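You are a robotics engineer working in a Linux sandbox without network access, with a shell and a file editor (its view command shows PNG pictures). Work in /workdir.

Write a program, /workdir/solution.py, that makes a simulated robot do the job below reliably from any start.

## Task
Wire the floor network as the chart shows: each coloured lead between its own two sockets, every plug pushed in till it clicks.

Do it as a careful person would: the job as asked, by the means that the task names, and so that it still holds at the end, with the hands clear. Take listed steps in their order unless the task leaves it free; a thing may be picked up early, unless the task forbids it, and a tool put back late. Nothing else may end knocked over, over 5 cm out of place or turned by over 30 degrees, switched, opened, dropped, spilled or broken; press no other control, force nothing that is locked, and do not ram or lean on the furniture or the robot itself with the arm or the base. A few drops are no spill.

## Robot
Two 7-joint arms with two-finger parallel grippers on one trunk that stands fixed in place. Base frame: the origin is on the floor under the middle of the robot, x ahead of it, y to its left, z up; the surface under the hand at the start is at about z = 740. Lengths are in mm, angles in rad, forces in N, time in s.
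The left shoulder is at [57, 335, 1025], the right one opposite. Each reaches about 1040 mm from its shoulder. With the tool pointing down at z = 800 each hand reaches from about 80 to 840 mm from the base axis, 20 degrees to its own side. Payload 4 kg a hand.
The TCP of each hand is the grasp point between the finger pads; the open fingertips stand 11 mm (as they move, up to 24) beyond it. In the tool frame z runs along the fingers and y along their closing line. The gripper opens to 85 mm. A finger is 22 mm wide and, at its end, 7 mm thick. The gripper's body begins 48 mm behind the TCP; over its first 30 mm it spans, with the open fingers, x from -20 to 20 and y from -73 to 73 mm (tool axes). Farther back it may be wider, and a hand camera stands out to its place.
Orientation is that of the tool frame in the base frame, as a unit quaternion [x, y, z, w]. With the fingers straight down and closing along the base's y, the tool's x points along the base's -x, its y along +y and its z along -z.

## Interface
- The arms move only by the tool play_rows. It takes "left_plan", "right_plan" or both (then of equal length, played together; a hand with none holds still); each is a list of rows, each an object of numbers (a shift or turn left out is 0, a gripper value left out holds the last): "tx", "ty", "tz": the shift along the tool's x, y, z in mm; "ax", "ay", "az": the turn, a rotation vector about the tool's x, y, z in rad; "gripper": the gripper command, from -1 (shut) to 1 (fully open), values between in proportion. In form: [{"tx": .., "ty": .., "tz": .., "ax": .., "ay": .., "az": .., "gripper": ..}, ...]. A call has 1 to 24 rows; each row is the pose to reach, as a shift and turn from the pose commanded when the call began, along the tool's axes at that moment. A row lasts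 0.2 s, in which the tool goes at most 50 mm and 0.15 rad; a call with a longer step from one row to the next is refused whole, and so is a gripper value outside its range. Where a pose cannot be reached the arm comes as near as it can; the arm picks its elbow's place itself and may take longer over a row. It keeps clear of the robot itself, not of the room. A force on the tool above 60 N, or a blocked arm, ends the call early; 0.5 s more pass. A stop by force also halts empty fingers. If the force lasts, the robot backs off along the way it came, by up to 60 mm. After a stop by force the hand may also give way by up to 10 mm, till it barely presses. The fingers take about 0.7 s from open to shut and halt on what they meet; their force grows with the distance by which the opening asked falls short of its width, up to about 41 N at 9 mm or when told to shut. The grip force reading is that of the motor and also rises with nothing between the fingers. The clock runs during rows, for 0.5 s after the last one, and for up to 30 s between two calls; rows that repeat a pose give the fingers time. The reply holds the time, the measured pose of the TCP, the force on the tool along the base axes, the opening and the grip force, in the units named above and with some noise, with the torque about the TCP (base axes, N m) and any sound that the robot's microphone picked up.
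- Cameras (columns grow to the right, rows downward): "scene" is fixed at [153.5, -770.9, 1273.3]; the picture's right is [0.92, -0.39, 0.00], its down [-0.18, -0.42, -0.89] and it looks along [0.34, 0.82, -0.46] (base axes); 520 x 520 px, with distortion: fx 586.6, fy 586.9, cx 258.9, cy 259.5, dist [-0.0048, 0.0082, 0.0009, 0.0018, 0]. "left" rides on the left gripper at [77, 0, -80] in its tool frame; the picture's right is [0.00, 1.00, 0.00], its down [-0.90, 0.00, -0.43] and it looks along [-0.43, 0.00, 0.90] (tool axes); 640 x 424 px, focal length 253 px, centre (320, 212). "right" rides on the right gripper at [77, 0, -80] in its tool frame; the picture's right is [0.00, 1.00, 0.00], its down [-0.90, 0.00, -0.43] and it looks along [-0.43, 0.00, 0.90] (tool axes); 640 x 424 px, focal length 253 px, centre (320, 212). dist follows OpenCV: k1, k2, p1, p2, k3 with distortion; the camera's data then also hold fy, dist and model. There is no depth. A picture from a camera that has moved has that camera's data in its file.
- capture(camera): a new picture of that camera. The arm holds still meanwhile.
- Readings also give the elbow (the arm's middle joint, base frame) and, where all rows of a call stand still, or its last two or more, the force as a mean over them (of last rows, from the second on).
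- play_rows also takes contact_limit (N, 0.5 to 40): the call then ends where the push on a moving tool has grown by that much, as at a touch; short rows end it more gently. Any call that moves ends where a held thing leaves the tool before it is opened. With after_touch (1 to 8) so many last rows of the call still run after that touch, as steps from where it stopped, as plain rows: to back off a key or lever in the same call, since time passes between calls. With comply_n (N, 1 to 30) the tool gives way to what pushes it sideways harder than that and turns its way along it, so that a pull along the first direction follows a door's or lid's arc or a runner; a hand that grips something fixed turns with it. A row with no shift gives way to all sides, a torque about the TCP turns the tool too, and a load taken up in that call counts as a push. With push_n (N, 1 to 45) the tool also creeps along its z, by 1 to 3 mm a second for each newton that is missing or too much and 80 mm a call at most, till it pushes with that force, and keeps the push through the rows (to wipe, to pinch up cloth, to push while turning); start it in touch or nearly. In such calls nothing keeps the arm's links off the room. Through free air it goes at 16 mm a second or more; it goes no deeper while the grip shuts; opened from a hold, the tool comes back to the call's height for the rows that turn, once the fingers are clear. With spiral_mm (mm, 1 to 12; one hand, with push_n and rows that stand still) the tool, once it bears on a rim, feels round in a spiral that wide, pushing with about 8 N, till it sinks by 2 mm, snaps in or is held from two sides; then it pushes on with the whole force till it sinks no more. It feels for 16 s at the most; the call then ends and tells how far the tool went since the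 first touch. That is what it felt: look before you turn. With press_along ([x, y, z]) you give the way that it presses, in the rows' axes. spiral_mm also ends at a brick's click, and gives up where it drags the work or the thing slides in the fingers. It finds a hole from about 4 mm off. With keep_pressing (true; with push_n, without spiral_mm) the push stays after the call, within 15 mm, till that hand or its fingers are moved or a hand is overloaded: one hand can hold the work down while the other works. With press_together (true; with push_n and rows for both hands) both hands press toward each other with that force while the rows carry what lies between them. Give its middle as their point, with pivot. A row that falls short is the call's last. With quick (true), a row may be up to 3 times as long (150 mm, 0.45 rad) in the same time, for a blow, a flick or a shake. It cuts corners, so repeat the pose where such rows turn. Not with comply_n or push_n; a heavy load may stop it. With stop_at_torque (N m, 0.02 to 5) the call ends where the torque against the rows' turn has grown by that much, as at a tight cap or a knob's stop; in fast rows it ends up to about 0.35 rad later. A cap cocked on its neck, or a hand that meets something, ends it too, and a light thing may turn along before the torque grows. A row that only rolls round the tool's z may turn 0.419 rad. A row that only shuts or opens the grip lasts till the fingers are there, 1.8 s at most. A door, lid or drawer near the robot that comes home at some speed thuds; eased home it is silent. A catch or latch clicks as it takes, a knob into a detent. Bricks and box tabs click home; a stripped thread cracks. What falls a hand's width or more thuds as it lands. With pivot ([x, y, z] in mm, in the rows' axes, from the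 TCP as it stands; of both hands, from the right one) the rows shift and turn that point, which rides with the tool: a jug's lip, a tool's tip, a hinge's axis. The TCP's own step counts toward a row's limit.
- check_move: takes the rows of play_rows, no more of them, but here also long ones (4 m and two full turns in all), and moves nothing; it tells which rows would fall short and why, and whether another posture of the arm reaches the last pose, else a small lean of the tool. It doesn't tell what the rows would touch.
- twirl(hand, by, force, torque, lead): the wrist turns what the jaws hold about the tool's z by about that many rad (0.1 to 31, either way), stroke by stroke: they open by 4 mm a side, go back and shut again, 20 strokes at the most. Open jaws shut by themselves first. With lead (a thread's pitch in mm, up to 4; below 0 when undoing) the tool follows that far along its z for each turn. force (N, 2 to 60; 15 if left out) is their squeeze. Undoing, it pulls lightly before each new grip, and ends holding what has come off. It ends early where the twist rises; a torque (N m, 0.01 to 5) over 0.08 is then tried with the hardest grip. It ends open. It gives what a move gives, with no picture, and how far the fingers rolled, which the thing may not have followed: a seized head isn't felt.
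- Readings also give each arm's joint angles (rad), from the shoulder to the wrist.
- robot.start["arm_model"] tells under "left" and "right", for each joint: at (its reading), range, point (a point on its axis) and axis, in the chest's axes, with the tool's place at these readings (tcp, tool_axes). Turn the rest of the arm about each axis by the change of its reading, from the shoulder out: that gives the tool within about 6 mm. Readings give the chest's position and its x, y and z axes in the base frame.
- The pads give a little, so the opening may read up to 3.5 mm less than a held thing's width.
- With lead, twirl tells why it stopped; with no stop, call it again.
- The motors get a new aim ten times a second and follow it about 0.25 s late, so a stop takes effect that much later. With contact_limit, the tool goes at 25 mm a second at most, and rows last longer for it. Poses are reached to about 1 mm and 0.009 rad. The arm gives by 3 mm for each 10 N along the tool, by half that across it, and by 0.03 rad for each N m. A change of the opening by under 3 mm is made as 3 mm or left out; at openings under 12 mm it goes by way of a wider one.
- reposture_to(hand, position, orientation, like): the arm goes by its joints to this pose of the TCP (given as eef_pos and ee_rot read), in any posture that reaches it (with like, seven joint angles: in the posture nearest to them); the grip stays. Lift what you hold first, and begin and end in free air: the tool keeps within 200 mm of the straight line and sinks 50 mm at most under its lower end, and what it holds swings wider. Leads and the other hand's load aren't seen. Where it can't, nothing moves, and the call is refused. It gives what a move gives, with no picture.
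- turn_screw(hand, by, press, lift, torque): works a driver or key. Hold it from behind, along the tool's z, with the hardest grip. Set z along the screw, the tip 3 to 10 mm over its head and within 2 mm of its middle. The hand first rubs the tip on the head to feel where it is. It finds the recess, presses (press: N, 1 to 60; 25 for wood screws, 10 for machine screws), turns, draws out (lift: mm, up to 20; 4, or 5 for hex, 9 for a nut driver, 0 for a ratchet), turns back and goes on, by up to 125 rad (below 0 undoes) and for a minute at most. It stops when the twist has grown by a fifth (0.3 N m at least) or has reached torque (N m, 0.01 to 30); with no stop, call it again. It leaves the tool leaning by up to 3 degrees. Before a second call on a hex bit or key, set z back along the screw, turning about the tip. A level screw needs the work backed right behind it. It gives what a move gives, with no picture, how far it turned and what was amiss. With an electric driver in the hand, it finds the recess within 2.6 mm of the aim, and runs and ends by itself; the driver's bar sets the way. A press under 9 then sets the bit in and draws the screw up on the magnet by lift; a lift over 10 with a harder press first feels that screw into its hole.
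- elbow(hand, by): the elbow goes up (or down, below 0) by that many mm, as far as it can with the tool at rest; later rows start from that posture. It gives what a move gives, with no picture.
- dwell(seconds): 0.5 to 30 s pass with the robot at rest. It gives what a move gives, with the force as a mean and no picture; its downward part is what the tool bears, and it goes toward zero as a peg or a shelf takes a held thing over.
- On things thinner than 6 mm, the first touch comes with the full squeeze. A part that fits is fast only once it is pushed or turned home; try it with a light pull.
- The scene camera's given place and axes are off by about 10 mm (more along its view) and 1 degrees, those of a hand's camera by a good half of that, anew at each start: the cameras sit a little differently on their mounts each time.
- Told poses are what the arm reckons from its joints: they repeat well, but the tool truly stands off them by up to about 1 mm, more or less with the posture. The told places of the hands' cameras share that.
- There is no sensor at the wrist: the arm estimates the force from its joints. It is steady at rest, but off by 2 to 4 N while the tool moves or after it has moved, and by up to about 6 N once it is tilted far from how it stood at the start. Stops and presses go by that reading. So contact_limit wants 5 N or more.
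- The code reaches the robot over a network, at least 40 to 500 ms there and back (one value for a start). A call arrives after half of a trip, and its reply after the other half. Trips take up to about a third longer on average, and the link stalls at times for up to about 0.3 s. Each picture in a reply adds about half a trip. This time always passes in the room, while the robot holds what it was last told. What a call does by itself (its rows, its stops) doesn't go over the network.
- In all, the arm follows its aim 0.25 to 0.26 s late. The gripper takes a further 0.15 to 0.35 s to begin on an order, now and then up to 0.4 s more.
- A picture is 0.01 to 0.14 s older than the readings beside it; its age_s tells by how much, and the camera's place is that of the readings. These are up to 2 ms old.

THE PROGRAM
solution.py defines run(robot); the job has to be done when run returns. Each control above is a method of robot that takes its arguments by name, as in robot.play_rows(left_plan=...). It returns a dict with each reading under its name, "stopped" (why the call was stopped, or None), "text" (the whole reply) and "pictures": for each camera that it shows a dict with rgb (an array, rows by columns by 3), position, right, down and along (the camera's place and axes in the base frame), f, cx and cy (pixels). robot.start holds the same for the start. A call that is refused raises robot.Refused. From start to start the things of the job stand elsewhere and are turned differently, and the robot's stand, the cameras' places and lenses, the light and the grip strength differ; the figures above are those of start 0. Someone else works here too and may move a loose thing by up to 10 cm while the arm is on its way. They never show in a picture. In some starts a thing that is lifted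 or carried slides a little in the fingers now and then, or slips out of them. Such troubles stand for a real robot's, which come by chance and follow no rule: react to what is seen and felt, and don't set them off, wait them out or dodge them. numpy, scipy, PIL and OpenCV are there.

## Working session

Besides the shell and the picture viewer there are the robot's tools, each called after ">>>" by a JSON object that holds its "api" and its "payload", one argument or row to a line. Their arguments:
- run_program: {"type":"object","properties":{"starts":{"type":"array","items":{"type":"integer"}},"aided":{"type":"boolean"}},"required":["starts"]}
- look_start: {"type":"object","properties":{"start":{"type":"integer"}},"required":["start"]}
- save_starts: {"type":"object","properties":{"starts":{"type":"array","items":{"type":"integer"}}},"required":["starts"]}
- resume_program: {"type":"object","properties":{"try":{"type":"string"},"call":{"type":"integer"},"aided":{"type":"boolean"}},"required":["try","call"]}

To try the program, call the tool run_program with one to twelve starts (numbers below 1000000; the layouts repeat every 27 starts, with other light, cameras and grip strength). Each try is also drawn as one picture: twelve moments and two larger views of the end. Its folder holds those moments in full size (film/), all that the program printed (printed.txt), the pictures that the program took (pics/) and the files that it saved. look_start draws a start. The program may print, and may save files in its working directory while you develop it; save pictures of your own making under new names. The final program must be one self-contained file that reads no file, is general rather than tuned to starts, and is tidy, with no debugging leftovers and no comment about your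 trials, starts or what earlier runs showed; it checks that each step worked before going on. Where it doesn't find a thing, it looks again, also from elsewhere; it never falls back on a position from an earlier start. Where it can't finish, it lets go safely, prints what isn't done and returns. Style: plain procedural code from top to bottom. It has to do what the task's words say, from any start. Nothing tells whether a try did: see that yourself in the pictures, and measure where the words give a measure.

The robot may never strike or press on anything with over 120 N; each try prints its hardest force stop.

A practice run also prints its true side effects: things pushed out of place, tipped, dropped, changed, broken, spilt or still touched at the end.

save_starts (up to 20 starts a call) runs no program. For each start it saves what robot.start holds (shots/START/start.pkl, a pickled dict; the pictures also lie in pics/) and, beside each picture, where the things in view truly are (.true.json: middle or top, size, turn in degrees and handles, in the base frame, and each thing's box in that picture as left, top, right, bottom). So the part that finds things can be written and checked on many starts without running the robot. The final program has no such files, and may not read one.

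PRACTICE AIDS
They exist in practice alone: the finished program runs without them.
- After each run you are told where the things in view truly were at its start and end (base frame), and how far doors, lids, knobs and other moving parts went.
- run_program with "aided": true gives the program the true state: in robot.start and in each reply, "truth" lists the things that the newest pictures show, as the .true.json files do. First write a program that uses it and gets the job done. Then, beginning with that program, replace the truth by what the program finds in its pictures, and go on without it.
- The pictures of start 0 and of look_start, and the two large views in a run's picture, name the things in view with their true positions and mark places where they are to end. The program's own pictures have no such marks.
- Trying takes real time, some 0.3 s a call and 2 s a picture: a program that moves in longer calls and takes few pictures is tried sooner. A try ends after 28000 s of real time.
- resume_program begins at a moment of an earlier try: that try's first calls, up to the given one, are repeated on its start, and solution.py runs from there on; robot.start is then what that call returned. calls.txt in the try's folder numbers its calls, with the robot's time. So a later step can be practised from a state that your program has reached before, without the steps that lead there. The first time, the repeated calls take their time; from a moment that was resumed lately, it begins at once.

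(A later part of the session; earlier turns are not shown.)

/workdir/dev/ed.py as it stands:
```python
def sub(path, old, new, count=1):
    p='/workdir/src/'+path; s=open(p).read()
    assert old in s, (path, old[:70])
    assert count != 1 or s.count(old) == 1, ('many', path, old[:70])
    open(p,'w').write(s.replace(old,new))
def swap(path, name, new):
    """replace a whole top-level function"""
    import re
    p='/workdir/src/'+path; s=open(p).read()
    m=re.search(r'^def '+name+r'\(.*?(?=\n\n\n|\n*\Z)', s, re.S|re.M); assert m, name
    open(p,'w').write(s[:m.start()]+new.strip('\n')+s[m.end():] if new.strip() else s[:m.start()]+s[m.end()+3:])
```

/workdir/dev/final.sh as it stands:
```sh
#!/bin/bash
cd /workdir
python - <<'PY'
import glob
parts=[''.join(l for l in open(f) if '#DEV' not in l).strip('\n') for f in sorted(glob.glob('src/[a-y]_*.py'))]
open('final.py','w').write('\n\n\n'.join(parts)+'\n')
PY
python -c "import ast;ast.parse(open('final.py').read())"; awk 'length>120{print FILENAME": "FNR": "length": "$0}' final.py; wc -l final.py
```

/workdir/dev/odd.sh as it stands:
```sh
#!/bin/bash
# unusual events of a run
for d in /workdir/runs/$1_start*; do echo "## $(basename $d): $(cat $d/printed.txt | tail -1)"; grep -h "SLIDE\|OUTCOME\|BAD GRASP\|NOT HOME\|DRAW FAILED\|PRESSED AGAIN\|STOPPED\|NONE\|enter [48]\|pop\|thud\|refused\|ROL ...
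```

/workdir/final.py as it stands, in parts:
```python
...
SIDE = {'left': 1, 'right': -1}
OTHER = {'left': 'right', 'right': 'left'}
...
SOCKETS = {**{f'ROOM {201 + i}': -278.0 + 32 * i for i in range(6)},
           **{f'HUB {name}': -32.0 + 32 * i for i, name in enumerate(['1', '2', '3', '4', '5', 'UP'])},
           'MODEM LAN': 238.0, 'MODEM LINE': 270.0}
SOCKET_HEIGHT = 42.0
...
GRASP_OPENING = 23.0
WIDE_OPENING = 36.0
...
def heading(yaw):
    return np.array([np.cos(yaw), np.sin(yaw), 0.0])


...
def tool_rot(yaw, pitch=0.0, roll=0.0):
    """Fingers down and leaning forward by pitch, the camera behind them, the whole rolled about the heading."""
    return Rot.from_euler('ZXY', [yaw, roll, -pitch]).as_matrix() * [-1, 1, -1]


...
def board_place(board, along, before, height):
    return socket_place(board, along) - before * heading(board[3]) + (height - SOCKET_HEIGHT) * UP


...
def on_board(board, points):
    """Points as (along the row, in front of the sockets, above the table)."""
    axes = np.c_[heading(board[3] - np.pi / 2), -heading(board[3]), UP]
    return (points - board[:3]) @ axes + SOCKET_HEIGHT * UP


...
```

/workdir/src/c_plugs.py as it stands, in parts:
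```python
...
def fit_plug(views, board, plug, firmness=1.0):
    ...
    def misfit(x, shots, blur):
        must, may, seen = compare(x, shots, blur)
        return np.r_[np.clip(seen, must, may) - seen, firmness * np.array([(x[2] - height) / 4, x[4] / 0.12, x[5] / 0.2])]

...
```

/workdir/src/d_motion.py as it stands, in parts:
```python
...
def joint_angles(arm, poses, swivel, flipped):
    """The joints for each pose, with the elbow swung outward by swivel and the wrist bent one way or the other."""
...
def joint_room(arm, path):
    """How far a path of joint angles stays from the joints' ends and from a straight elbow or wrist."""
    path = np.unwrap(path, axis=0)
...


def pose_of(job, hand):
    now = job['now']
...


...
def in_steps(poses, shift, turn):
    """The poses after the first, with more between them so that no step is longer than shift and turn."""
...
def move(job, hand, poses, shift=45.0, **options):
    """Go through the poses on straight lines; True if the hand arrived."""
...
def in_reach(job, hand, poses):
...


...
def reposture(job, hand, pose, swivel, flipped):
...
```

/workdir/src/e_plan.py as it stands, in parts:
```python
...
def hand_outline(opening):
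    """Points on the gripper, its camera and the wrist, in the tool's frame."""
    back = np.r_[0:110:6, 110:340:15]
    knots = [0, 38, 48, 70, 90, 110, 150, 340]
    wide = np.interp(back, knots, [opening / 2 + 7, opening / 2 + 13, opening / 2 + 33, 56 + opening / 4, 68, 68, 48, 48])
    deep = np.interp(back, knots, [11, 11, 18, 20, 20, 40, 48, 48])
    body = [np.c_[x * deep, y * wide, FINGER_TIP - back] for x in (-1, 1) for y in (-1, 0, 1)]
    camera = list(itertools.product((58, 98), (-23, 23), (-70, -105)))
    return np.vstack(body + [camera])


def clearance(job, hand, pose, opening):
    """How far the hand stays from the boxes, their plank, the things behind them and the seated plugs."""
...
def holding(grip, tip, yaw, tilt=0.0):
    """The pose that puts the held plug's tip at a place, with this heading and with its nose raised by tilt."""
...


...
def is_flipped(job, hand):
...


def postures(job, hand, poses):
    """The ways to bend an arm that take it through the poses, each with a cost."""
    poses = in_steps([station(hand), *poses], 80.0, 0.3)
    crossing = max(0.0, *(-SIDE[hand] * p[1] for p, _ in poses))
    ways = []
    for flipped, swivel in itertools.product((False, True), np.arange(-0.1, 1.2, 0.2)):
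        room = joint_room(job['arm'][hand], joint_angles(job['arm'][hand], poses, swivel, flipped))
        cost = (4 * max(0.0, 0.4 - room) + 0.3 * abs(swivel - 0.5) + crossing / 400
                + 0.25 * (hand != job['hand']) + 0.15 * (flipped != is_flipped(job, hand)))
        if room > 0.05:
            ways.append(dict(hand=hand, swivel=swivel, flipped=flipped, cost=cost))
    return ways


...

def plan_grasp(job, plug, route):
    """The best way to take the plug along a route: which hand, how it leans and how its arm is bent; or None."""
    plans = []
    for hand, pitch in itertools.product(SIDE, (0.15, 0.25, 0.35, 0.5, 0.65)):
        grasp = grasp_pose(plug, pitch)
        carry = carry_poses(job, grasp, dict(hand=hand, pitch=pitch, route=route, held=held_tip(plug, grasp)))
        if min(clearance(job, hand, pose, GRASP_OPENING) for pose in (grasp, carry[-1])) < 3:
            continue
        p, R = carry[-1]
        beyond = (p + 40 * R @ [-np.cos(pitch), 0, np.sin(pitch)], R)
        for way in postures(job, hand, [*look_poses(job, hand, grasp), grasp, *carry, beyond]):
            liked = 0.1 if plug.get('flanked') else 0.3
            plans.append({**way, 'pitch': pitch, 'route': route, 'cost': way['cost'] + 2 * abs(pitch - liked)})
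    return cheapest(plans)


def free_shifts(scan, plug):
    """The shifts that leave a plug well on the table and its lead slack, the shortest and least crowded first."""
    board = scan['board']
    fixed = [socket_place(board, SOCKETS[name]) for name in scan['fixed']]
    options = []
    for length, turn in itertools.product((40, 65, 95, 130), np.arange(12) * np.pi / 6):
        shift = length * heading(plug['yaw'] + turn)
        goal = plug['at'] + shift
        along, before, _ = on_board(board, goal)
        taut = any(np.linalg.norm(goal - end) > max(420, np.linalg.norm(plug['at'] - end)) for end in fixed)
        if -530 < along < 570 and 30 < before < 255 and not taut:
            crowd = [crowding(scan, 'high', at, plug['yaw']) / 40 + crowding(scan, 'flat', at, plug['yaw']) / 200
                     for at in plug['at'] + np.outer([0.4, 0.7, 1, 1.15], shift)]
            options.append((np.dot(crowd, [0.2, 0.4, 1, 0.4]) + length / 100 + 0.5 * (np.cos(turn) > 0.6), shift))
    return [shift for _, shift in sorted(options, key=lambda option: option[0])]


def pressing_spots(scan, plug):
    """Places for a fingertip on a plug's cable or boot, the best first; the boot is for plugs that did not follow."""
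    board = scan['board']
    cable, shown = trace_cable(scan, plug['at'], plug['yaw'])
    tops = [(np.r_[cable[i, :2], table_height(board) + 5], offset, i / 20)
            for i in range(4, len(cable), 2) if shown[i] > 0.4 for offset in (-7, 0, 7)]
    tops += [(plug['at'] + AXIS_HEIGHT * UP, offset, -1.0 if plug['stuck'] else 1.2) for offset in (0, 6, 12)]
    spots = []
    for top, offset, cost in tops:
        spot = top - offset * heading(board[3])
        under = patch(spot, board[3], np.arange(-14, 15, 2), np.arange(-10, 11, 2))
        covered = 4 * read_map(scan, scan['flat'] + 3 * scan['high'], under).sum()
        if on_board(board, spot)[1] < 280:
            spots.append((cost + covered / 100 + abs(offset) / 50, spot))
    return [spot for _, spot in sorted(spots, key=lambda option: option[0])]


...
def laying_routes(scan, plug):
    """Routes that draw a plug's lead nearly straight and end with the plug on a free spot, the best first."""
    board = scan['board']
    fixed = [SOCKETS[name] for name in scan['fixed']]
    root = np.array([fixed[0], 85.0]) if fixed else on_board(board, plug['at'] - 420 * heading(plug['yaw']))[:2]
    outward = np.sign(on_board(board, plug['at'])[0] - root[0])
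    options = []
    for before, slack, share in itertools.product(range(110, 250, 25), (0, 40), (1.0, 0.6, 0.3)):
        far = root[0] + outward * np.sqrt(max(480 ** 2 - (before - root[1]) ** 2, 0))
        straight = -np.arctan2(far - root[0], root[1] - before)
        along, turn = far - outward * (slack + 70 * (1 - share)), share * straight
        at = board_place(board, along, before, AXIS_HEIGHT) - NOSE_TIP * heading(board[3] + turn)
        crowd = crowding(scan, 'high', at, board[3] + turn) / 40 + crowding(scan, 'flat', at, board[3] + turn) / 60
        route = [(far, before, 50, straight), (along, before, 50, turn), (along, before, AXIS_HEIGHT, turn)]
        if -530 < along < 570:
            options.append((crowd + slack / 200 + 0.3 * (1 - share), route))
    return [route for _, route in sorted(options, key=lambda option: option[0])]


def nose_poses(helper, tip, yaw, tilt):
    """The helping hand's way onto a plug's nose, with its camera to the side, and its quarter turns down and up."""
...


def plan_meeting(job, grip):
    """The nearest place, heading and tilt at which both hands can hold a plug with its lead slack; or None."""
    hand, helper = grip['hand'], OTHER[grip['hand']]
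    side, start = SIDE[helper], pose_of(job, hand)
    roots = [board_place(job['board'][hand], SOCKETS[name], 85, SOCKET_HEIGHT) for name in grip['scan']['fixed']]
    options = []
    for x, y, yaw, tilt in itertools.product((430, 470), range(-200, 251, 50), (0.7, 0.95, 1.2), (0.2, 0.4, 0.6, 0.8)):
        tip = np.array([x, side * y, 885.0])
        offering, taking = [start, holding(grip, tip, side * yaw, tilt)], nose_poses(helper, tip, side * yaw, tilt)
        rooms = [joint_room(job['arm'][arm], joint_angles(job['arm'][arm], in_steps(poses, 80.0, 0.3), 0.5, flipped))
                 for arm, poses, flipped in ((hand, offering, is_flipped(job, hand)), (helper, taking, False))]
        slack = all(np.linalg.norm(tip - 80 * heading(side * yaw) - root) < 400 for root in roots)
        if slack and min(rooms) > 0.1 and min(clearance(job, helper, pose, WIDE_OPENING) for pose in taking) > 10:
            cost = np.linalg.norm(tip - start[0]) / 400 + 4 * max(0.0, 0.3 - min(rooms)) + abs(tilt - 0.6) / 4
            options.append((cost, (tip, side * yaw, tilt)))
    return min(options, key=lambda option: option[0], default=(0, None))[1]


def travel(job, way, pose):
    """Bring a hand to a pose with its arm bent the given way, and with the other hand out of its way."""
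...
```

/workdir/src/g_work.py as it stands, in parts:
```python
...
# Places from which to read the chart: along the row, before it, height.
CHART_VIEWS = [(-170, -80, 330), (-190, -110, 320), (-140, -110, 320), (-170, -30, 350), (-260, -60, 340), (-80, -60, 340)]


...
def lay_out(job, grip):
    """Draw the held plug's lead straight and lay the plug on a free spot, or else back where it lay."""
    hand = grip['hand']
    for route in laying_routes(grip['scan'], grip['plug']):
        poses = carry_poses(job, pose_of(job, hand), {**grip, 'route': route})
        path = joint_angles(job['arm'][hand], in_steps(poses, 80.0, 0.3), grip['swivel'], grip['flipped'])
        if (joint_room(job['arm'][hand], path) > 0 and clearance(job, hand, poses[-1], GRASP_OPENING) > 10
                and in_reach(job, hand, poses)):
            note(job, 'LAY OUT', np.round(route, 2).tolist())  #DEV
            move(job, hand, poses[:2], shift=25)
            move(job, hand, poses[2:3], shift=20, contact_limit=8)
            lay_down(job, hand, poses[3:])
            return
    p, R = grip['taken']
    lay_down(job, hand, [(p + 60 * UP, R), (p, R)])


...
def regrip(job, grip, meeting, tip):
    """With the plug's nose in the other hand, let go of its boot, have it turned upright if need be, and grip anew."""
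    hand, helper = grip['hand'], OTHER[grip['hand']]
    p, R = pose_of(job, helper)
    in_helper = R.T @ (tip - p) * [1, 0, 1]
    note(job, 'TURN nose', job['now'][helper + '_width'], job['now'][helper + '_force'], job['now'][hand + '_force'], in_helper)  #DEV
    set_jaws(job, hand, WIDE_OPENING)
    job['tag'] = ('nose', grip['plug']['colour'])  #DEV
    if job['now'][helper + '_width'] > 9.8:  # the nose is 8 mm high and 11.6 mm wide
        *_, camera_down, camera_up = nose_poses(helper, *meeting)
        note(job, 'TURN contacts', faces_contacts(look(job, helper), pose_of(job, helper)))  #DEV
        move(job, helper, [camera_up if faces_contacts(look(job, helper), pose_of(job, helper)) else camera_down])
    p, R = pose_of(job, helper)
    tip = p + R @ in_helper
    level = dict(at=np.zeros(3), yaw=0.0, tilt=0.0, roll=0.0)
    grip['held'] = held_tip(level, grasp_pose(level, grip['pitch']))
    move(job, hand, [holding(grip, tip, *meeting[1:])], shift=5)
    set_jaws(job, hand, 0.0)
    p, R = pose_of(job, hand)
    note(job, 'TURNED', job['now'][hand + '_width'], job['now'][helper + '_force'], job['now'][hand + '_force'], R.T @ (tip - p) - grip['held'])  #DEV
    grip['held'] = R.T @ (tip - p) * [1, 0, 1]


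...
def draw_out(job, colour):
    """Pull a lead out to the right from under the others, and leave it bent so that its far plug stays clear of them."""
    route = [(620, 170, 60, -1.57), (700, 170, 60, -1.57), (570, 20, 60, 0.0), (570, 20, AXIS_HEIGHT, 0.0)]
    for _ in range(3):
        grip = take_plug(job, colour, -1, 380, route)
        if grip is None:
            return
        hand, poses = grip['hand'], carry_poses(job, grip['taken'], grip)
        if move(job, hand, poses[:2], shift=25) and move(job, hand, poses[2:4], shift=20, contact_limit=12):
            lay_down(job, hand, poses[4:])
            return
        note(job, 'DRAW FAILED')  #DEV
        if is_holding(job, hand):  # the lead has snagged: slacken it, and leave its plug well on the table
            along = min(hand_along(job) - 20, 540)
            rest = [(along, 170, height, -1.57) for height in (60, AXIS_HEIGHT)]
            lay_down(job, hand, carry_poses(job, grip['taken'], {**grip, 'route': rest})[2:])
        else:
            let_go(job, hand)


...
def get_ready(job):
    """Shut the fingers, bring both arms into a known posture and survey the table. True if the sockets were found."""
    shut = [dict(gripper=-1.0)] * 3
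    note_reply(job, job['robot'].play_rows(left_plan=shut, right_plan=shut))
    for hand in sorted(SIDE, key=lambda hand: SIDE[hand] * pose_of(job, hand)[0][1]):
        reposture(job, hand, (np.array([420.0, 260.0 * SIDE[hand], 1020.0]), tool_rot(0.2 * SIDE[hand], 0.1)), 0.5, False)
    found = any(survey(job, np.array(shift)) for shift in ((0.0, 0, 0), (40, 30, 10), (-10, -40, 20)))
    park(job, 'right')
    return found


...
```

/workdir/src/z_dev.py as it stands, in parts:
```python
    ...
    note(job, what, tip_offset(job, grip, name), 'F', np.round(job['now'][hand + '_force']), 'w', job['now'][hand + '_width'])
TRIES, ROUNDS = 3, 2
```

```bash
cd /workdir && cat > /tmp/e.py <<'EOF'
exec(open('/workdir/dev/ed.py').read())
sub('c_plugs.py', "        return np.r_[np.clip(seen, must, may) - seen, firmness * np.array([(x[2] - height) / 4, x[4] / 0.12, x[5] / 0.2])]",
"""        unlevel = np.array([(x[2] - height) / 4, x[4] / 0.12, x[5] / 0.2])
        return np.r_[np.clip(seen, must, may) - seen, firmness * unlevel]""")
sub('e_plan.py', """    knots = [0, 38, 48, 70, 90, 110, 150, 340]
    wide = np.interp(back, knots, [opening / 2 + 7, opening / 2 + 13, opening / 2 + 33, 56 + opening / 4, 68, 68, 48, 48])
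""", """    knots, half = [0, 38, 48, 70, 90, 110, 150, 340], opening / 2
    wide = np.interp(back, knots, [half + 7, half + 13, half + 33, half / 2 + 56, 68, 68, 48, 48])
""")
sub('g_work.py', "(-140, -110, 320), (-170, -30, 350),", "(-140, -110, 320),\n               (-170, -30, 350),")
sub('g_work.py', "and leave it bent so that its far plug stays clear of them.", "and leave it bent so that its far plug stays clear.")
sub('g_work.py', """        reposture(job, hand, (np.array([420.0, 260.0 * SIDE[hand], 1020.0]), tool_rot(0.2 * SIDE[hand], 0.1)), 0.5, False)
""", """        ready = np.array([420.0, 260.0 * SIDE[hand], 1020.0]), tool_rot(0.2 * SIDE[hand], 0.1)
        reposture(job, hand, ready, 0.5, False)
""")
sub('d_motion.py', """    p, R = pose_of(job, hand)
    move(job, hand, [(np.array([430.0, 590.0 * SIDE[hand], 990.0]), R)])""", """    move(job, hand, [(np.array([430.0, 590.0 * SIDE[hand], 990.0]), pose_of(job, hand)[1])])""")
swap('e_plan.py', 'plan_meeting', '''
def plan_meeting(job, grip):
    """A place nearby, a heading and a tilt at which both hands can hold a plug with its lead slack; or None."""
    hand, helper = grip['hand'], OTHER[grip['hand']]
    side, start, board = SIDE[helper], pose_of(job, hand), job['board'][hand]
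    roots = [board_place(board, SOCKETS[name], 85, SOCKET_HEIGHT) for name in grip['scan']['fixed']]
    tips = [np.array([x, side * y, 885.0]) for x in (430, 470, 510) for y in range(-200, 251, 50)]
    options = []
    for tip, yaw, tilt in itertools.product(tips, side * np.array([0.7, 0.95, 1.2]), (0.2, 0.4, 0.6, 0.8)):
        offering, taking = [start, holding(grip, tip, yaw, tilt)], nose_poses(helper, tip, yaw, tilt)
        room = min(path_room(job, hand, offering, 0.5, is_flipped(job, hand)),
                   path_room(job, helper, taking, 0.5, False))
        slack = all(np.linalg.norm(tip - 80 * heading(yaw) - root) < 400 for root in roots)
        if slack and room > 0.1 and min(clearance(job, helper, pose, WIDE_OPENING) for pose in taking) > 10:
            near_edge = max(0.0, on_board(board, tip)[1] - 200) / 150
            cost = np.linalg.norm(tip - start[0]) / 400 + 4 * max(0.0, 0.3 - room) + abs(tilt - 0.6) / 4 + near_edge
            options.append((cost, (tip, yaw, tilt)))
    return next(iter(best_first(options)), None)
''')
sub('e_plan.py', '''def postures(job''', '''def path_room(job, hand, poses, swivel, flipped):
    """How much room the joints keep while an arm that is bent this way goes through the poses."""
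    return joint_room(job['arm'][hand], joint_angles(job['arm'][hand], in_steps(poses, 80.0, 0.3), swivel, flipped))


def postures(job''')
sub('e_plan.py', '''def plan_grasp(job''', '''def best_first(options):
    """The choices of a list of (cost, choice), the cheapest first."""
    return [choice for _, choice in sorted(options, key=lambda option: option[0])]


def plan_grasp(job''')
sub('e_plan.py', "[shift for _, shift in sorted(options, key=lambda option: option[0])]", "best_first(options)")
sub('e_plan.py', "[spot for _, spot in sorted(spots, key=lambda option: option[0])]", "best_first(spots)")
sub('e_plan.py', "[route for _, route in sorted(options, key=lambda option: option[0])]", "best_first(options)")
sub('g_work.py', """        path = joint_angles(job['arm'][hand], in_steps(poses, 80.0, 0.3), grip['swivel'], grip['flipped'])
        if (joint_room(job['arm'][hand], path) > 0 and clearance(job, hand, poses[-1], GRASP_OPENING) > 10
                and in_reach(job, hand, poses)):
""", """        if (path_room(job, hand, poses, grip['swivel'], grip['flipped']) > 0
                and clearance(job, hand, poses[-1], GRASP_OPENING) > 10 and in_reach(job, hand, poses)):
""")
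EOF
python /tmp/e.py; dev/final.sh; python dev/t_meet.py | sort -n | grep -c NONE; python dev/t_meet.py | sort -n | grep "^1 \|^19 \|^4 "; sed -i "s/^TRIES, ROUNDS = 3, 2//" src/z_dev.py; dev/build.sh
```

```text
1508 final.py
0
1 B 1l 510 150 -0.95 0.2 | B 2l 510 -100 -0.95 0.6 | B 3l 510 150 -0.95 0.2 | B 4r 470 200 0.95 0.6 | LANr 510 0 1.20 0.2 0.63
4 B 1r 470 150 0.95 0.6 | B 2r 510 100 0.95 0.6 | B 3r 510 0 1.20 0.2 | B 4r 510 0 1.20 0.2 | LANr 510 0 1.20 0.2 0.63
19 B 1l 510 150 -0.95 0.2 | B 2l 510 150 -0.95 0.2 | B 3l 510 150 -0.95 0.2 | B 4l 510 150 -0.95 0.2 | LANr 510 100 0.95 0.6 0.57
```

>>> {"api": "run_program", "payload": {
  "starts": [216,217,218,219,221,222,223,224,225,226,227,229]
}}

```text
start 216: the program ran to its end; ended at 633 s after 441 calls; force stops 0; side effects: none; picture: runs/034_start216/film.png
truly, at the start (base frame, mm): red lead middle [363.0, 169.0, 743.0]; red plug middle [346.0, 436.0, 747.0], turned 4.0 degrees; red plug middle [371.0, -98.0, 747.0], turned 179.0 degrees; green lead middle [402.0, -46.0, 743.0]; green plug middle [385.0, 222.0, 747.0], turned 2.0 degrees; green plug middle [405.0, -313.0, 747.0], turned 179.0 degrees; yellow lead middle [523.0, -58.0, 743.0]; yellow plug middle [529.0, 209.0, 747.0], turned -1.0 degrees; yellow plug middle [517.0, -326.0, 747.0], turned 179.0 degrees; blue lead middle [460.0, 66.0, 743.0]; blue plug middle [416.0, 330.0, 747.0], turned 9.0 degrees; blue plug middle [504.0, -198.0, 747.0], turned -171.0 degrees; white lead middle [498.0, 151.0, 743.0]; white plug middle [491.0, 419.0, 747.0], turned 1.0 degrees; white plug middle [505.0, -116.0, 747.0], turned -179.0 degrees; wiring chart middle [813.0, 288.0, 862.0], turned -86.0 degrees
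truly, at the end (base frame, mm): red lead middle [445.0, 230.0, 761.0]; red plug middle [559.0, 376.0, 782.0], turned -86.0 degrees; red plug middle [580.0, 100.0, 782.0], turned -86.0 degrees; green lead middle [434.0, 244.0, 761.0]; green plug middle [562.0, 343.0, 782.0], turned -86.0 degrees; green plug middle [575.0, 163.0, 782.0], turned -86.0 degrees; yellow lead middle [454.0, -54.0, 760.0]; yellow plug middle [587.0, 4.0, 782.0], turned -86.0 degrees; yellow plug middle [595.0, -105.0, 782.0], turned -86.0 degrees; blue lead middle [443.0, 157.0, 759.0]; blue plug middle [566.0, 280.0, 782.0], turned -86.0 degrees; blue plug middle [582.0, 68.0, 782.0], turned -86.0 degrees; white lead middle [437.0, 171.0, 759.0]; white plug middle [569.0, 248.0, 782.0], turned -86.0 degrees; white plug middle [577.0, 131.0, 782.0], turned -85.0 degrees; wiring chart middle [813.0, 288.0, 862.0], turned -86.0 degrees
All plugs have clicked home.

start 217: the program ran to its end; ended at 788 s after 540 calls; force stops 0; side effects: none; picture: runs/034_start217/film.png
truly, at the start (base frame, mm): red lead middle [484.0, 307.0, 743.0]; red plug middle [491.0, 574.0, 747.0], turned -1.0 degrees; red plug middle [479.0, 39.0, 747.0], turned 179.0 degrees; green lead middle [525.0, 84.0, 743.0]; green plug middle [492.0, 350.0, 747.0], turned 7.0 degrees; green plug middle [558.0, -181.0, 747.0], turned -173.0 degrees; yellow lead middle [601.0, 18.0, 743.0]; yellow plug middle [546.0, 280.0, 747.0], turned 12.0 degrees; yellow plug middle [656.0, -243.0, 747.0], turned -168.0 degrees; blue lead middle [682.0, 324.0, 743.0]; blue plug middle [661.0, 591.0, 747.0], turned 5.0 degrees; blue plug middle [703.0, 57.0, 747.0], turned -175.0 degrees; white lead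 middle [648.0, 178.0, 743.0]; white plug middle [624.0, 445.0, 747.0], turned 5.0 degrees; white plug middle [671.0, -88.0, 747.0], turned -175.0 degrees
truly, at the end (base frame, mm): red lead middle [572.0, 277.0, 764.0]; red plug middle [680.0, 427.0, 782.0], turned -83.0 degrees; red plug middle [713.0, 152.0, 782.0], turned -84.0 degrees; green lead middle [561.0, 288.0, 759.0]; green plug middle [684.0, 395.0, 782.0], turned -83.0 degrees; green plug middle [705.0, 216.0, 782.0], turned -83.0 degrees; yellow lead middle [595.0, -17.0, 759.0]; yellow plug middle [724.0, 57.0, 782.0], turned -83.0 degrees; yellow plug middle [737.0, -51.0, 782.0], turned -83.0 degrees; blue lead middle [573.0, 207.0, 758.0]; blue plug middle [691.0, 331.0, 782.0], turned -82.0 degrees; blue plug middle [716.0, 121.0, 782.0], turned -84.0 degrees; white lead middle [567.0, 216.0, 760.0]; white plug middle [695.0, 300.0, 782.0], turned -83.0 degrees; white plug middle [709.0, 184.0, 782.0], turned -83.0 degrees; wiring chart middle [931.0, 355.0, 862.0], turned -82.0 degrees
All plugs have clicked home.

start 218: the program ran to its end; ended at 896 s after 457 calls; force stops 0; side effects: none; picture: runs/034_start218/film.png
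truly, at the start (base frame, mm): red lead middle [500.0, 353.0, 744.0]; red plug middle [446.0, 613.0, 747.0], turned 6.0 degrees; red plug middle [607.0, 111.0, 747.0], turned -148.0 degrees; green lead middle [504.0, 164.0, 743.0]; green plug middle [436.0, 423.0, 747.0], turned 13.0 degrees; green plug middle [559.0, -97.0, 747.0], turned -176.0 degrees; yellow lead middle [514.0, 109.0, 744.0]; yellow plug middle [527.0, 375.0, 747.0], turned 1.0 degrees; yellow plug middle [518.0, -157.0, 747.0], turned -169.0 degrees; blue lead middle [592.0, 139.0, 743.0]; blue plug middle [556.0, 405.0, 747.0], turned 8.0 degrees; blue plug middle [628.0, -126.0, 747.0], turned -172.0 degrees; white lead middle [643.0, 194.0, 743.0]; white plug middle [621.0, 460.0, 747.0], turned 5.0 degrees; white plug middle [664.0, -73.0, 747.0], turned -175.0 degrees
truly, at the end (base frame, mm): red lead middle [546.0, 303.0, 760.0]; red plug middle [645.0, 464.0, 782.0], turned -80.0 degrees; red plug middle [692.0, 191.0, 782.0], turned -80.0 degrees; green lead middle [535.0, 313.0, 761.0]; green plug middle [650.0, 433.0, 782.0], turned -80.0 degrees; green plug middle [681.0, 254.0, 782.0], turned -80.0 degrees; yellow lead middle [582.0, 27.0, 760.0]; yellow plug middle [709.0, 96.0, 782.0], turned -80.0 degrees; yellow plug middle [728.0, -11.0, 782.0], turned -80.0 degrees; blue lead middle [558.0, 222.0, 758.0]; blue plug middle [661.0, 369.0, 782.0], turned -80.0 degrees; blue plug middle [698.0, 159.0, 782.0], turned -80.0 degrees; white lead middle [588.0, 248.0, 760.0]; white plug middle [667.0, 338.0, 782.0], turned -80.0 degrees; white plug middle [687.0, 222.0, 782.0], turned -80.0 degrees; wiring chart middle [904.0, 416.0, 862.0], turned -78.0 degrees
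All plugs have clicked home.

start 219: the program ran to its end; ended at 719 s after 504 calls; force stops 0; side effects: none; picture: runs/034_start219/film.png
truly, at the start (base frame, mm): red lead middle [412.0, 95.0, 743.0]; red plug middle [483.0, 352.0, 747.0], turned -13.0 degrees; red plug middle [343.0, -164.0, 747.0], turned 165.0 degrees; green lead middle [402.0, -10.0, 743.0]; green plug middle [445.0, 255.0, 747.0], turned -6.0 degrees; green plug middle [357.0, -274.0, 747.0], turned 170.0 degrees; yellow lead middle [416.0, -117.0, 743.0]; yellow plug middle [499.0, 134.0, 747.0], turned -29.0 degrees; yellow plug middle [379.0, -381.0, 747.0], turned 175.0 degrees; blue lead middle [523.0, 86.0, 743.0]; blue plug middle [603.0, 341.0, 747.0], turned -17.0 degrees; blue plug middle [447.0, -171.0, 747.0], turned 163.0 degrees; white lead middle [522.0, -115.0, 743.0]; white plug middle [563.0, 150.0, 747.0], turned -10.0 degrees; white plug middle [483.0, -379.0, 747.0], turned 171.0 degrees; separator leaflet middle [767.0, -288.0, 873.0], turned 82.0 degrees
truly, at the end (base frame, mm): red lead middle [482.0, 146.0, 761.0]; red plug middle [624.0, 265.0, 782.0], turned -98.0 degrees; red plug middle [586.0, -9.0, 782.0], turned -98.0 degrees; green lead middle [474.0, 163.0, 761.0]; green plug middle [620.0, 233.0, 782.0], turned -98.0 degrees; green plug middle [595.0, 54.0, 782.0], turned -98.0 degrees; yellow lead middle [431.0, -132.0, 760.0]; yellow plug middle [573.0, -104.0, 782.0], turned -98.0 degrees; yellow plug middle [558.0, -212.0, 782.0], turned -98.0 degrees; blue lead middle [465.0, 79.0, 758.0]; blue plug middle [611.0, 170.0, 782.0], turned -98.0 degrees; blue plug middle [582.0, -41.0, 782.0], turned -98.0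 degrees; white lead middle [462.0, 89.0, 759.0]; white plug middle [607.0, 138.0, 782.0], turned -98.0 degrees; white plug middle [590.0, 22.0, 782.0], turned -98.0 degrees; wiring chart middle [846.0, 141.0, 862.0], turned -94.0 degrees
All plugs have clicked home.

start 221: the program ran to its end; ended at 657 s after 446 calls; force stops 0; side effects: none; picture: runs/034_start221/film.png
truly, at the start (base frame, mm): red lead middle [313.0, 116.0, 743.0]; red plug middle [283.0, 382.0, 747.0], turned 6.0 degrees; red plug middle [342.0, -150.0, 747.0], turned -174.0 degrees; green lead middle [373.0, -128.0, 743.0]; green plug middle [363.0, 139.0, 747.0], turned 2.0 degrees; green plug middle [383.0, -395.0, 747.0], turned -178.0 degrees; yellow lead middle [438.0, -50.0, 745.0]; yellow plug middle [378.0, 210.0, 747.0], turned 13.0 degrees; yellow plug middle [496.0, -310.0, 747.0], turned -165.0 degrees; blue lead middle [405.0, 84.0, 744.0]; blue plug middle [327.0, 340.0, 747.0], turned 16.0 degrees; blue plug middle [479.0, -173.0, 747.0], turned -164.0 degrees; white lead middle [547.0, 171.0, 743.0]; white plug middle [524.0, 437.0, 747.0], turned 5.0 degrees; white plug middle [570.0, -96.0, 747.0], turned -175.0 degrees; wiring chart middle [771.0, 242.0, 862.0], turned -87.0 degrees
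truly, at the end (base frame, mm): red lead middle [429.0, 166.0, 760.0]; red plug middle [537.0, 317.0, 782.0], turned -83.0 degrees; red plug middle [569.0, 42.0, 782.0], turned -84.0 degrees; green lead middle [417.0, 177.0, 760.0]; green plug middle [541.0, 285.0, 782.0], turned -84.0 degrees; green plug middle [561.0, 106.0, 782.0], turned -83.0 degrees; yellow lead middle [451.0, -133.0, 760.0]; yellow plug middle [580.0, -53.0, 782.0], turned -83.0 degrees; yellow plug middle [592.0, -161.0, 782.0], turned -83.0 degrees; blue lead middle [462.0, 52.0, 764.0]; blue plug middle [547.0, 221.0, 782.0], turned -81.0 degrees; blue plug middle [572.0, 10.0, 782.0], turned -83.0 degrees; white lead middle [433.0, 82.0, 757.0]; white plug middle [552.0, 190.0, 782.0], turned -83.0 degrees; white plug middle [565.0, 74.0, 782.0], turned -83.0 degrees; wiring chart middle [771.0, 242.0, 862.0], turned -87.0 degrees
All plugs have clicked home.

start 222: the program ran to its end; ended at 680 s after 457 calls; force stops 0; side effects: none; picture: runs/034_start222/film.png
truly, at the start (base frame, mm): red lead middle [408.0, 133.0, 743.0]; red plug middle [465.0, 394.0, 747.0], turned -12.0 degrees; red plug middle [361.0, -130.0, 747.0], turned 170.0 degrees; green lead middle [437.0, 41.0, 744.0]; green plug middle [415.0, 306.0, 747.0], turned 6.0 degrees; green plug middle [422.0, -224.0, 747.0], turned 169.0 degrees; yellow lead middle [419.0, 66.0, 744.0]; yellow plug middle [473.0, 328.0, 747.0], turned -9.0 degrees; yellow plug middle [375.0, -197.0, 747.0], turned 176.0 degrees; blue lead middle [579.0, 149.0, 743.0]; blue plug middle [585.0, 417.0, 747.0], turned -1.0 degrees; blue plug middle [574.0, -118.0, 747.0], turned 179.0 degrees; white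 lead middle [540.0, 6.0, 743.0]; white plug middle [535.0, 273.0, 747.0], turned 1.0 degrees; white plug middle [545.0, -262.0, 747.0], turned -179.0 degrees
truly, at the end (base frame, mm): red lead middle [492.0, 174.0, 762.0]; red plug middle [622.0, 305.0, 782.0], turned -92.0 degrees; red plug middle [612.0, 29.0, 782.0], turned -92.0 degrees; green lead middle [488.0, 163.0, 759.0]; green plug middle [620.0, 273.0, 782.0], turned -92.0 degrees; green plug middle [614.0, 92.0, 782.0], turned -91.0 degrees; yellow lead middle [470.0, -109.0, 760.0]; yellow plug middle [609.0, -67.0, 782.0], turned -92.0 degrees; yellow plug middle [605.0, -176.0, 782.0], turned -92.0 degrees; blue lead middle [483.0, 100.0, 759.0]; blue plug middle [618.0, 209.0, 782.0], turned -91.0 degrees; blue plug middle [611.0, -3.0, 782.0], turned -92.0 degrees; white lead middle [483.0, 88.0, 761.0]; white plug middle [617.0, 177.0, 782.0], turned -92.0 degrees; white plug middle [613.0, 60.0, 782.0], turned -91.0 degrees; wiring chart middle [836.0, 251.0, 862.0], turned -88.0 degrees
All plugs have clicked home.

start 223: the program ran to its end; ended at 775 s after 428 calls; force stops 0; side effects: none; picture: runs/034_start223/film.png
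truly, at the start (base frame, mm): red lead middle [373.0, 337.0, 743.0]; red plug middle [361.0, 604.0, 747.0], turned 2.0 degrees; red plug middle [386.0, 70.0, 747.0], turned -178.0 degrees; green lead middle [412.0, 227.0, 744.0]; green plug middle [324.0, 473.0, 747.0], turned 34.0 degrees; green plug middle [442.0, -37.0, 747.0], turned -175.0 degrees; yellow lead middle [555.0, -16.0, 743.0]; yellow plug middle [552.0, 250.0, 747.0], turned 9.0 degrees; yellow plug middle [562.0, -282.0, 747.0], turned -174.0 degrees; blue lead middle [519.0, 286.0, 744.0]; blue plug middle [513.0, 554.0, 747.0], turned 2.0 degrees; blue plug middle [505.0, 20.0, 747.0], turned 169.0 degrees; white lead middle [541.0, 76.0, 744.0]; white plug middle [483.0, 336.0, 747.0], turned 12.0 degrees; white plug middle [597.0, -184.0, 747.0], turned -169.0 degrees; wiring chart middle [777.0, 443.0, 862.0], turned -70.0 degrees
truly, at the end (base frame, mm): red lead middle [447.0, 298.0, 763.0]; red plug middle [540.0, 457.0, 782.0], turned -78.0 degrees; red plug middle [599.0, 187.0, 782.0], turned -78.0 degrees; green lead middle [436.0, 306.0, 759.0]; green plug middle [547.0, 426.0, 782.0], turned -78.0 degrees; green plug middle [585.0, 249.0, 782.0], turned -78.0 degrees; yellow lead middle [495.0, 18.0, 760.0]; yellow plug middle [619.0, 92.0, 782.0], turned -78.0 degrees; yellow plug middle [642.0, -14.0, 782.0], turned -78.0 degrees; blue lead middle [454.0, 231.0, 759.0]; blue plug middle [561.0, 363.0, 782.0], turned -78.0 degrees; blue plug middle [605.0, 155.0, 782.0], turned -78.0 degrees; white lead middle [452.0, 226.0, 759.0]; white plug middle [567.0, 332.0, 782.0], turned -78.0 degrees; white plug middle [592.0, 218.0, 782.0], turned -77.0 degrees; wiring chart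 middle [777.0, 443.0, 862.0], turned -70.0 degrees
All plugs have clicked home.

start 224: the program ran to its end; ended at 664 s after 421 calls; force stops 0; side effects: none; picture: runs/034_start224/film.png
truly, at the start (base frame, mm): red lead middle [351.0, 182.0, 743.0]; red plug middle [341.0, 450.0, 747.0], turned 2.0 degrees; red plug middle [362.0, -85.0, 747.0], turned -178.0 degrees; green lead middle [395.0, 66.0, 743.0]; green plug middle [384.0, 333.0, 747.0], turned 3.0 degrees; green plug middle [407.0, -202.0, 747.0], turned -178.0 degrees; yellow lead middle [466.0, -27.0, 743.0]; yellow plug middle [428.0, 235.0, 747.0], turned -3.0 degrees; yellow plug middle [538.0, -283.0, 747.0], turned -164.0 degrees; blue lead middle [513.0, 209.0, 743.0]; blue plug middle [451.0, 469.0, 747.0], turned 13.0 degrees; blue plug middle [575.0, -51.0, 747.0], turned -167.0 degrees; white lead middle [491.0, 97.0, 743.0]; white plug middle [493.0, 364.0, 747.0], turned -5.0 degrees; white plug middle [515.0, -169.0, 747.0], turned -170.0 degrees; wiring chart middle [765.0, 325.0, 862.0], turned -85.0 degrees
truly, at the end (base frame, mm): red lead middle [432.0, 239.0, 763.0]; red plug middle [534.0, 390.0, 782.0], turned -81.0 degrees; red plug middle [578.0, 117.0, 782.0], turned -81.0 degrees; green lead middle [425.0, 234.0, 759.0]; green plug middle [539.0, 358.0, 782.0], turned -81.0 degrees; green plug middle [568.0, 180.0, 782.0], turned -80.0 degrees; yellow lead middle [466.0, -46.0, 760.0]; yellow plug middle [593.0, 22.0, 782.0], turned -81.0 degrees; yellow plug middle [610.0, -86.0, 782.0], turned -81.0 degrees; blue lead middle [439.0, 163.0, 758.0]; blue plug middle [550.0, 295.0, 782.0], turned -81.0 degrees; blue plug middle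 [583.0, 85.0, 782.0], turned -81.0 degrees; white lead middle [434.0, 164.0, 760.0]; white plug middle [554.0, 264.0, 782.0], turned -81.0 degrees; white plug middle [573.0, 148.0, 782.0], turned -81.0 degrees; wiring chart middle [765.0, 325.0, 862.0], turned -85.0 degrees
All plugs have clicked home.

start 225: the program ran to its end; ended at 746 s after 459 calls; force stops 0; side effects: none; picture: runs/034_start225/film.png
truly, at the start (base frame, mm): red lead middle [462.0, 269.0, 743.0]; red plug middle [440.0, 536.0, 747.0], turned 5.0 degrees; red plug middle [482.0, 3.0, 747.0], turned -175.0 degrees; green lead middle [451.0, 90.0, 743.0]; green plug middle [402.0, 352.0, 747.0], turned 11.0 degrees; green plug middle [500.0, -173.0, 747.0], turned -169.0 degrees; yellow lead middle [529.0, 31.0, 743.0]; yellow plug middle [486.0, 294.0, 747.0], turned 3.0 degrees; yellow plug middle [593.0, -229.0, 747.0], turned -166.0 degrees; blue lead middle [613.0, 311.0, 743.0]; blue plug middle [553.0, 571.0, 747.0], turned 13.0 degrees; blue plug middle [674.0, 50.0, 747.0], turned -167.0 degrees; white lead middle [614.0, 140.0, 743.0]; white plug middle [551.0, 399.0, 747.0], turned 19.0 degrees; white plug middle [648.0, -125.0, 747.0], turned -175.0 degrees
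truly, at the end (base frame, mm): red lead middle [517.0, 296.0, 759.0]; red plug middle [605.0, 463.0, 782.0], turned -77.0 degrees; red plug middle [668.0, 193.0, 782.0], turned -77.0 degrees; green lead middle [501.0, 315.0, 761.0]; green plug middle [612.0, 431.0, 782.0], turned -77.0 degrees; green plug middle [653.0, 255.0, 782.0], turned -77.0 degrees; yellow lead middle [568.0, 23.0, 760.0]; yellow plug middle [690.0, 100.0, 782.0], turned -77.0 degrees; yellow plug middle [715.0, -6.0, 782.0], turned -77.0 degrees; blue lead middle [528.0, 224.0, 758.0]; blue plug middle [627.0, 369.0, 782.0], turned -77.0 degrees; blue plug middle [676.0, 162.0, 782.0], turned -77.0 degrees; white lead middle [515.0, 243.0, 760.0]; white plug middle [634.0, 338.0, 782.0], turned -77.0 degrees; white plug middle [661.0, 224.0, 782.0], turned -76.0 degrees; wiring chart middle [844.0, 434.0, 862.0], turned -80.0 degrees
All plugs have clicked home.

start 226: the program ran to its end; ended at 650 s after 444 calls; force stops 0; side effects: none; picture: runs/034_start226/film.png
truly, at the start (base frame, mm): red lead middle [313.0, 272.0, 743.0]; red plug middle [271.0, 536.0, 747.0], turned 9.0 degrees; red plug middle [355.0, 8.0, 747.0], turned -171.0 degrees; green lead middle [465.0, 162.0, 744.0]; green plug middle [353.0, 405.0, 747.0], turned 24.0 degrees; green plug middle [586.0, -76.0, 747.0], turned -152.0 degrees; yellow lead middle [459.0, -78.0, 743.0]; yellow plug middle [425.0, 187.0, 747.0], turned 9.0 degrees; yellow plug middle [508.0, -340.0, 747.0], turned -165.0 degrees; blue lead middle [491.0, 213.0, 744.0]; blue plug middle [481.0, 480.0, 747.0], turned 1.0 degrees; blue plug middle [491.0, -54.0, 747.0], turned 178.0 degrees; white lead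 middle [540.0, 27.0, 743.0]; white plug middle [524.0, 294.0, 747.0], turned 4.0 degrees; white plug middle [536.0, -239.0, 747.0], turned -180.0 degrees; wiring chart middle [764.0, 363.0, 862.0], turned -78.0 degrees
truly, at the end (base frame, mm): red lead middle [436.0, 238.0, 763.0]; red plug middle [540.0, 391.0, 782.0], turned -81.0 degrees; red plug middle [581.0, 118.0, 782.0], turned -82.0 degrees; green lead middle [436.0, 230.0, 760.0]; green plug middle [545.0, 360.0, 782.0], turned -81.0 degrees; green plug middle [572.0, 180.0, 782.0], turned -81.0 degrees; yellow lead middle [467.0, -44.0, 760.0]; yellow plug middle [596.0, 23.0, 782.0], turned -82.0 degrees; yellow plug middle [612.0, -85.0, 782.0], turned -82.0 degrees; blue lead middle [438.0, 176.0, 759.0]; blue plug middle [554.0, 296.0, 782.0], turned -81.0 degrees; blue plug middle [586.0, 86.0, 782.0], turned -81.0 degrees; white lead middle [440.0, 159.0, 760.0]; white plug middle [559.0, 265.0, 782.0], turned -81.0 degrees; white plug middle [577.0, 149.0, 782.0], turned -81.0 degrees; wiring chart middle [764.0, 363.0, 862.0], turned -78.0 degrees
All plugs have clicked home.

start 227: the program ran to its end; ended at 632 s after 441 calls; force stops 0; side effects: none; picture: runs/034_start227/film.png
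truly, at the start (base frame, mm): red lead middle [523.0, 262.0, 743.0]; red plug middle [484.0, 526.0, 747.0], turned 8.0 degrees; red plug middle [563.0, -3.0, 747.0], turned -171.0 degrees; green lead middle [455.0, 36.0, 743.0]; green plug middle [419.0, 301.0, 747.0], turned 8.0 degrees; green plug middle [491.0, -229.0, 747.0], turned -172.0 degrees; yellow lead middle [526.0, -49.0, 743.0]; yellow plug middle [473.0, 213.0, 747.0], turned 11.0 degrees; yellow plug middle [578.0, -311.0, 747.0], turned -169.0 degrees; blue lead middle [567.0, 165.0, 743.0]; blue plug middle [526.0, 429.0, 747.0], turned 5.0 degrees; blue plug middle [626.0, -96.0, 747.0], turned -163.0 degrees; white lead middle [608.0, 22.0, 743.0]; white plug middle [604.0, 290.0, 747.0], turned 1.0 degrees; white plug middle [611.0, -246.0, 747.0], turned -179.0 degrees
truly, at the end (base frame, mm): red lead middle [520.0, 158.0, 763.0]; red plug middle [638.0, 304.0, 782.0], turned -87.0 degrees; red plug middle [652.0, 28.0, 782.0], turned -89.0 degrees; green lead middle [509.0, 169.0, 763.0]; green plug middle [640.0, 272.0, 782.0], turned -87.0 degrees; green plug middle [648.0, 92.0, 782.0], turned -88.0 degrees; yellow lead middle [522.0, -122.0, 759.0]; yellow plug middle [657.0, -68.0, 782.0], turned -87.0 degrees; yellow plug middle [662.0, -177.0, 781.0], turned -87.0 degrees; blue lead middle [517.0, 107.0, 757.0]; blue plug middle [643.0, 208.0, 782.0], turned -87.0 degrees; blue plug middle [653.0, -4.0, 782.0], turned -87.0 degrees; white lead middle [516.0, 106.0, 759.0]; white plug middle [644.0, 176.0, 782.0], turned -88.0 degrees; white plug middle [650.0, 60.0, 782.0], turned -87.0 degrees; wiring chart middle [869.0, 214.0, 862.0], turned -87.0 degrees
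All plugs have clicked home.

start 229: the program ran to its end; ended at 1679 s after 990 calls; force stops 0; side effects: none; picture: runs/034_start229/film.png
truly, at the start (base frame, mm): red lead middle [458.0, 86.0, 743.0]; red plug middle [503.0, 350.0, 747.0], turned -7.0 degrees; red plug middle [382.0, -169.0, 747.0], turned 157.0 degrees; green lead middle [496.0, -30.0, 744.0]; green plug middle [563.0, 227.0, 747.0], turned -22.0 degrees; green plug middle [407.0, -276.0, 747.0], turned 143.0 degrees; yellow lead middle [429.0, -141.0, 743.0]; yellow plug middle [549.0, 96.0, 747.0], turned -20.0 degrees; yellow plug middle [306.0, -379.0, 747.0], turned 153.0 degrees; blue lead middle [638.0, 135.0, 744.0]; blue plug middle [750.0, 377.0, 747.0], turned -22.0 degrees; blue plug middle [487.0, -81.0, 752.0], turned 132.0 degrees; white lead middle [554.0, -83.0, 743.0]; white plug middle [616.0, 177.0, 747.0], turned -14.0 degrees; white plug middle [490.0, -343.0, 747.0], turned 166.0 degrees; separator leaflet middle [790.0, -368.0, 873.0], turned 76.0 degrees
truly, at the end (base frame, mm): red lead middle [552.0, 95.0, 760.0]; red plug middle [705.0, 196.0, 782.0], turned -104.0 degrees; red plug middle [639.0, -72.0, 782.0], turned -105.0 degrees; green lead middle [545.0, 79.0, 757.0]; green plug middle [697.0, 165.0, 782.0], turned -103.0 degrees; green plug middle [654.0, -11.0, 782.0], turned -102.0 degrees; yellow lead middle [483.0, -172.0, 756.0]; yellow plug middle [616.0, -165.0, 782.0], turned -104.0 degrees; yellow plug middle [589.0, -272.0, 782.0], turned -103.0 degrees; blue lead middle [538.0, -14.0, 760.0]; blue plug middle [682.0, 103.0, 782.0], turned -103.0 degrees; blue plug middle [630.0, -103.0, 782.0], turned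 -104.0 degrees; white lead middle [527.0, 7.0, 758.0]; white plug middle [674.0, 72.0, 782.0], turned -104.0 degrees; white plug middle [646.0, -42.0, 782.0], turned -102.0 degrees; wiring chart middle [899.0, 94.0, 862.0], turned -106.0 degrees
All plugs have clicked home.
```

```bash
cd /workdir; dev/odd.sh 034 30
```

```text
## 034_start216: All plugs have clicked home.
[46] scan white NONE -230.0|[281] SLIDE ([238.0, 101.0, 28|[351] enter 4 [0.8, -5.0, -1.1|
## 034_start217: All plugs have clicked home.
[58] SLIDE ([-227.0, 65.0, 28.|[170] SLIDE ([-148.0, 202.0, 2|[431] SLIDE ([184.0, 35.0, 28.|[455] SLIDE ([184.0, 35.0, 28.|[480] SLIDE ([184.0, 35.0, 28.|[622] enter 4 [-0.6, -4.0, -4.|[648] SLIDE ([534.0, 75.0, 28.|
## 034_start218: All plugs have clicked home.
[78] SLIDE ([-205.0, 38.0, 28.|[226] SLIDE ([-199.0, 222.0, 2|[448] reposture refused right |[529] enter 4 [-0.3, -3.5, -0.|
## 034_start219: All plugs have clicked home.
[43] SLIDE ([-81.0, 57.0, 28.0|[119] SLIDE ([-278.0, 51.0, 28|[224] STOPPED stopped in row 5|[224] NOT HOME at all False|[399] STOPPED stopped in row 7|[399] NOT HOME at all False|
## 034_start221: All plugs have clicked home.
[260] SLIDE ([221.0, 44.0, 28.|[559] enter 4 [-0.1, -3.4, -0.|[580] SLIDE ([535.0, 76.0, 28.|
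## 034_start222: All plugs have clicked home.
[328] SLIDE ([101.0, 266.0, 28|[400] SLIDE ([215.0, 41.0, 28.|[599] SLIDE ([530.0, 76.0, 28.|
## 034_start223: All plugs have clicked home.
[123] SLIDE ([-306.0, 27.0, 28|
## 034_start224: All plugs have clicked home.
[400] SLIDE ([217.0, 42.0, 28.|
## 034_start225: All plugs have clicked home.
[242] SLIDE ([121.0, 244.0, 28|[270] SLIDE ([184.0, 141.0, 28|[495] SLIDE ([232.0, 29.0, 28.|
## 034_start226: All plugs have clicked home.
[57] SLIDE ([-110.0, 45.0, 28.|[214] SLIDE ([-382.0, 255.0, 2|
## 034_start227: All plugs have clicked home.
[43] SLIDE ([-191.0, 48.0, 28.|[302] SLIDE ([260.0, 51.0, 28.|
## 034_start229: All plugs have clicked home.
[477] enter 4 [7.1, -16.3, -3.|[504] NOT HOME|[508] TURN meeting right (arra|[545] NOT HOME at all True|[545] LAY OUT [[327.39, 135.0,|[605] BAD GRASP 18.8|[621] SLIDE ([232.0, 156.0, 28|[694] BAD GRASP 18.8|[728] SLIDE ([212.0, 181.0, 28|[758] SLIDE ([253.0, 185.0, 43|[833] BAD GRASP 18.5|[865] SLIDE ([211.0, 204.0, 28|[910] SLIDE ([215.0, 184.0, 28|[983] BAD GRASP 18.8|[1018] SLIDE ([205.0, 151.0, 2|[1270] scan blue NONE 130.0|[1308] scan blue NONE -130.0|[1324] scan blue NONE -380.0|[1324] SLIDE ([227.0, 183.0, 2|[1358] scan blue NONE 259.23|[1376] scan blue NONE 380.0|[1395] SLIDE ([217.0, 164.0, 2|[1474] BAD GRASP 16.5|[1522] SLIDE ([212.0, 181.0, 2|[1570] scan blue NONE 130.0|[1584] scan blue NONE 380.0|[1608] scan blue NONE -130.0|[1621] scan blue NONE -380.0|
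```

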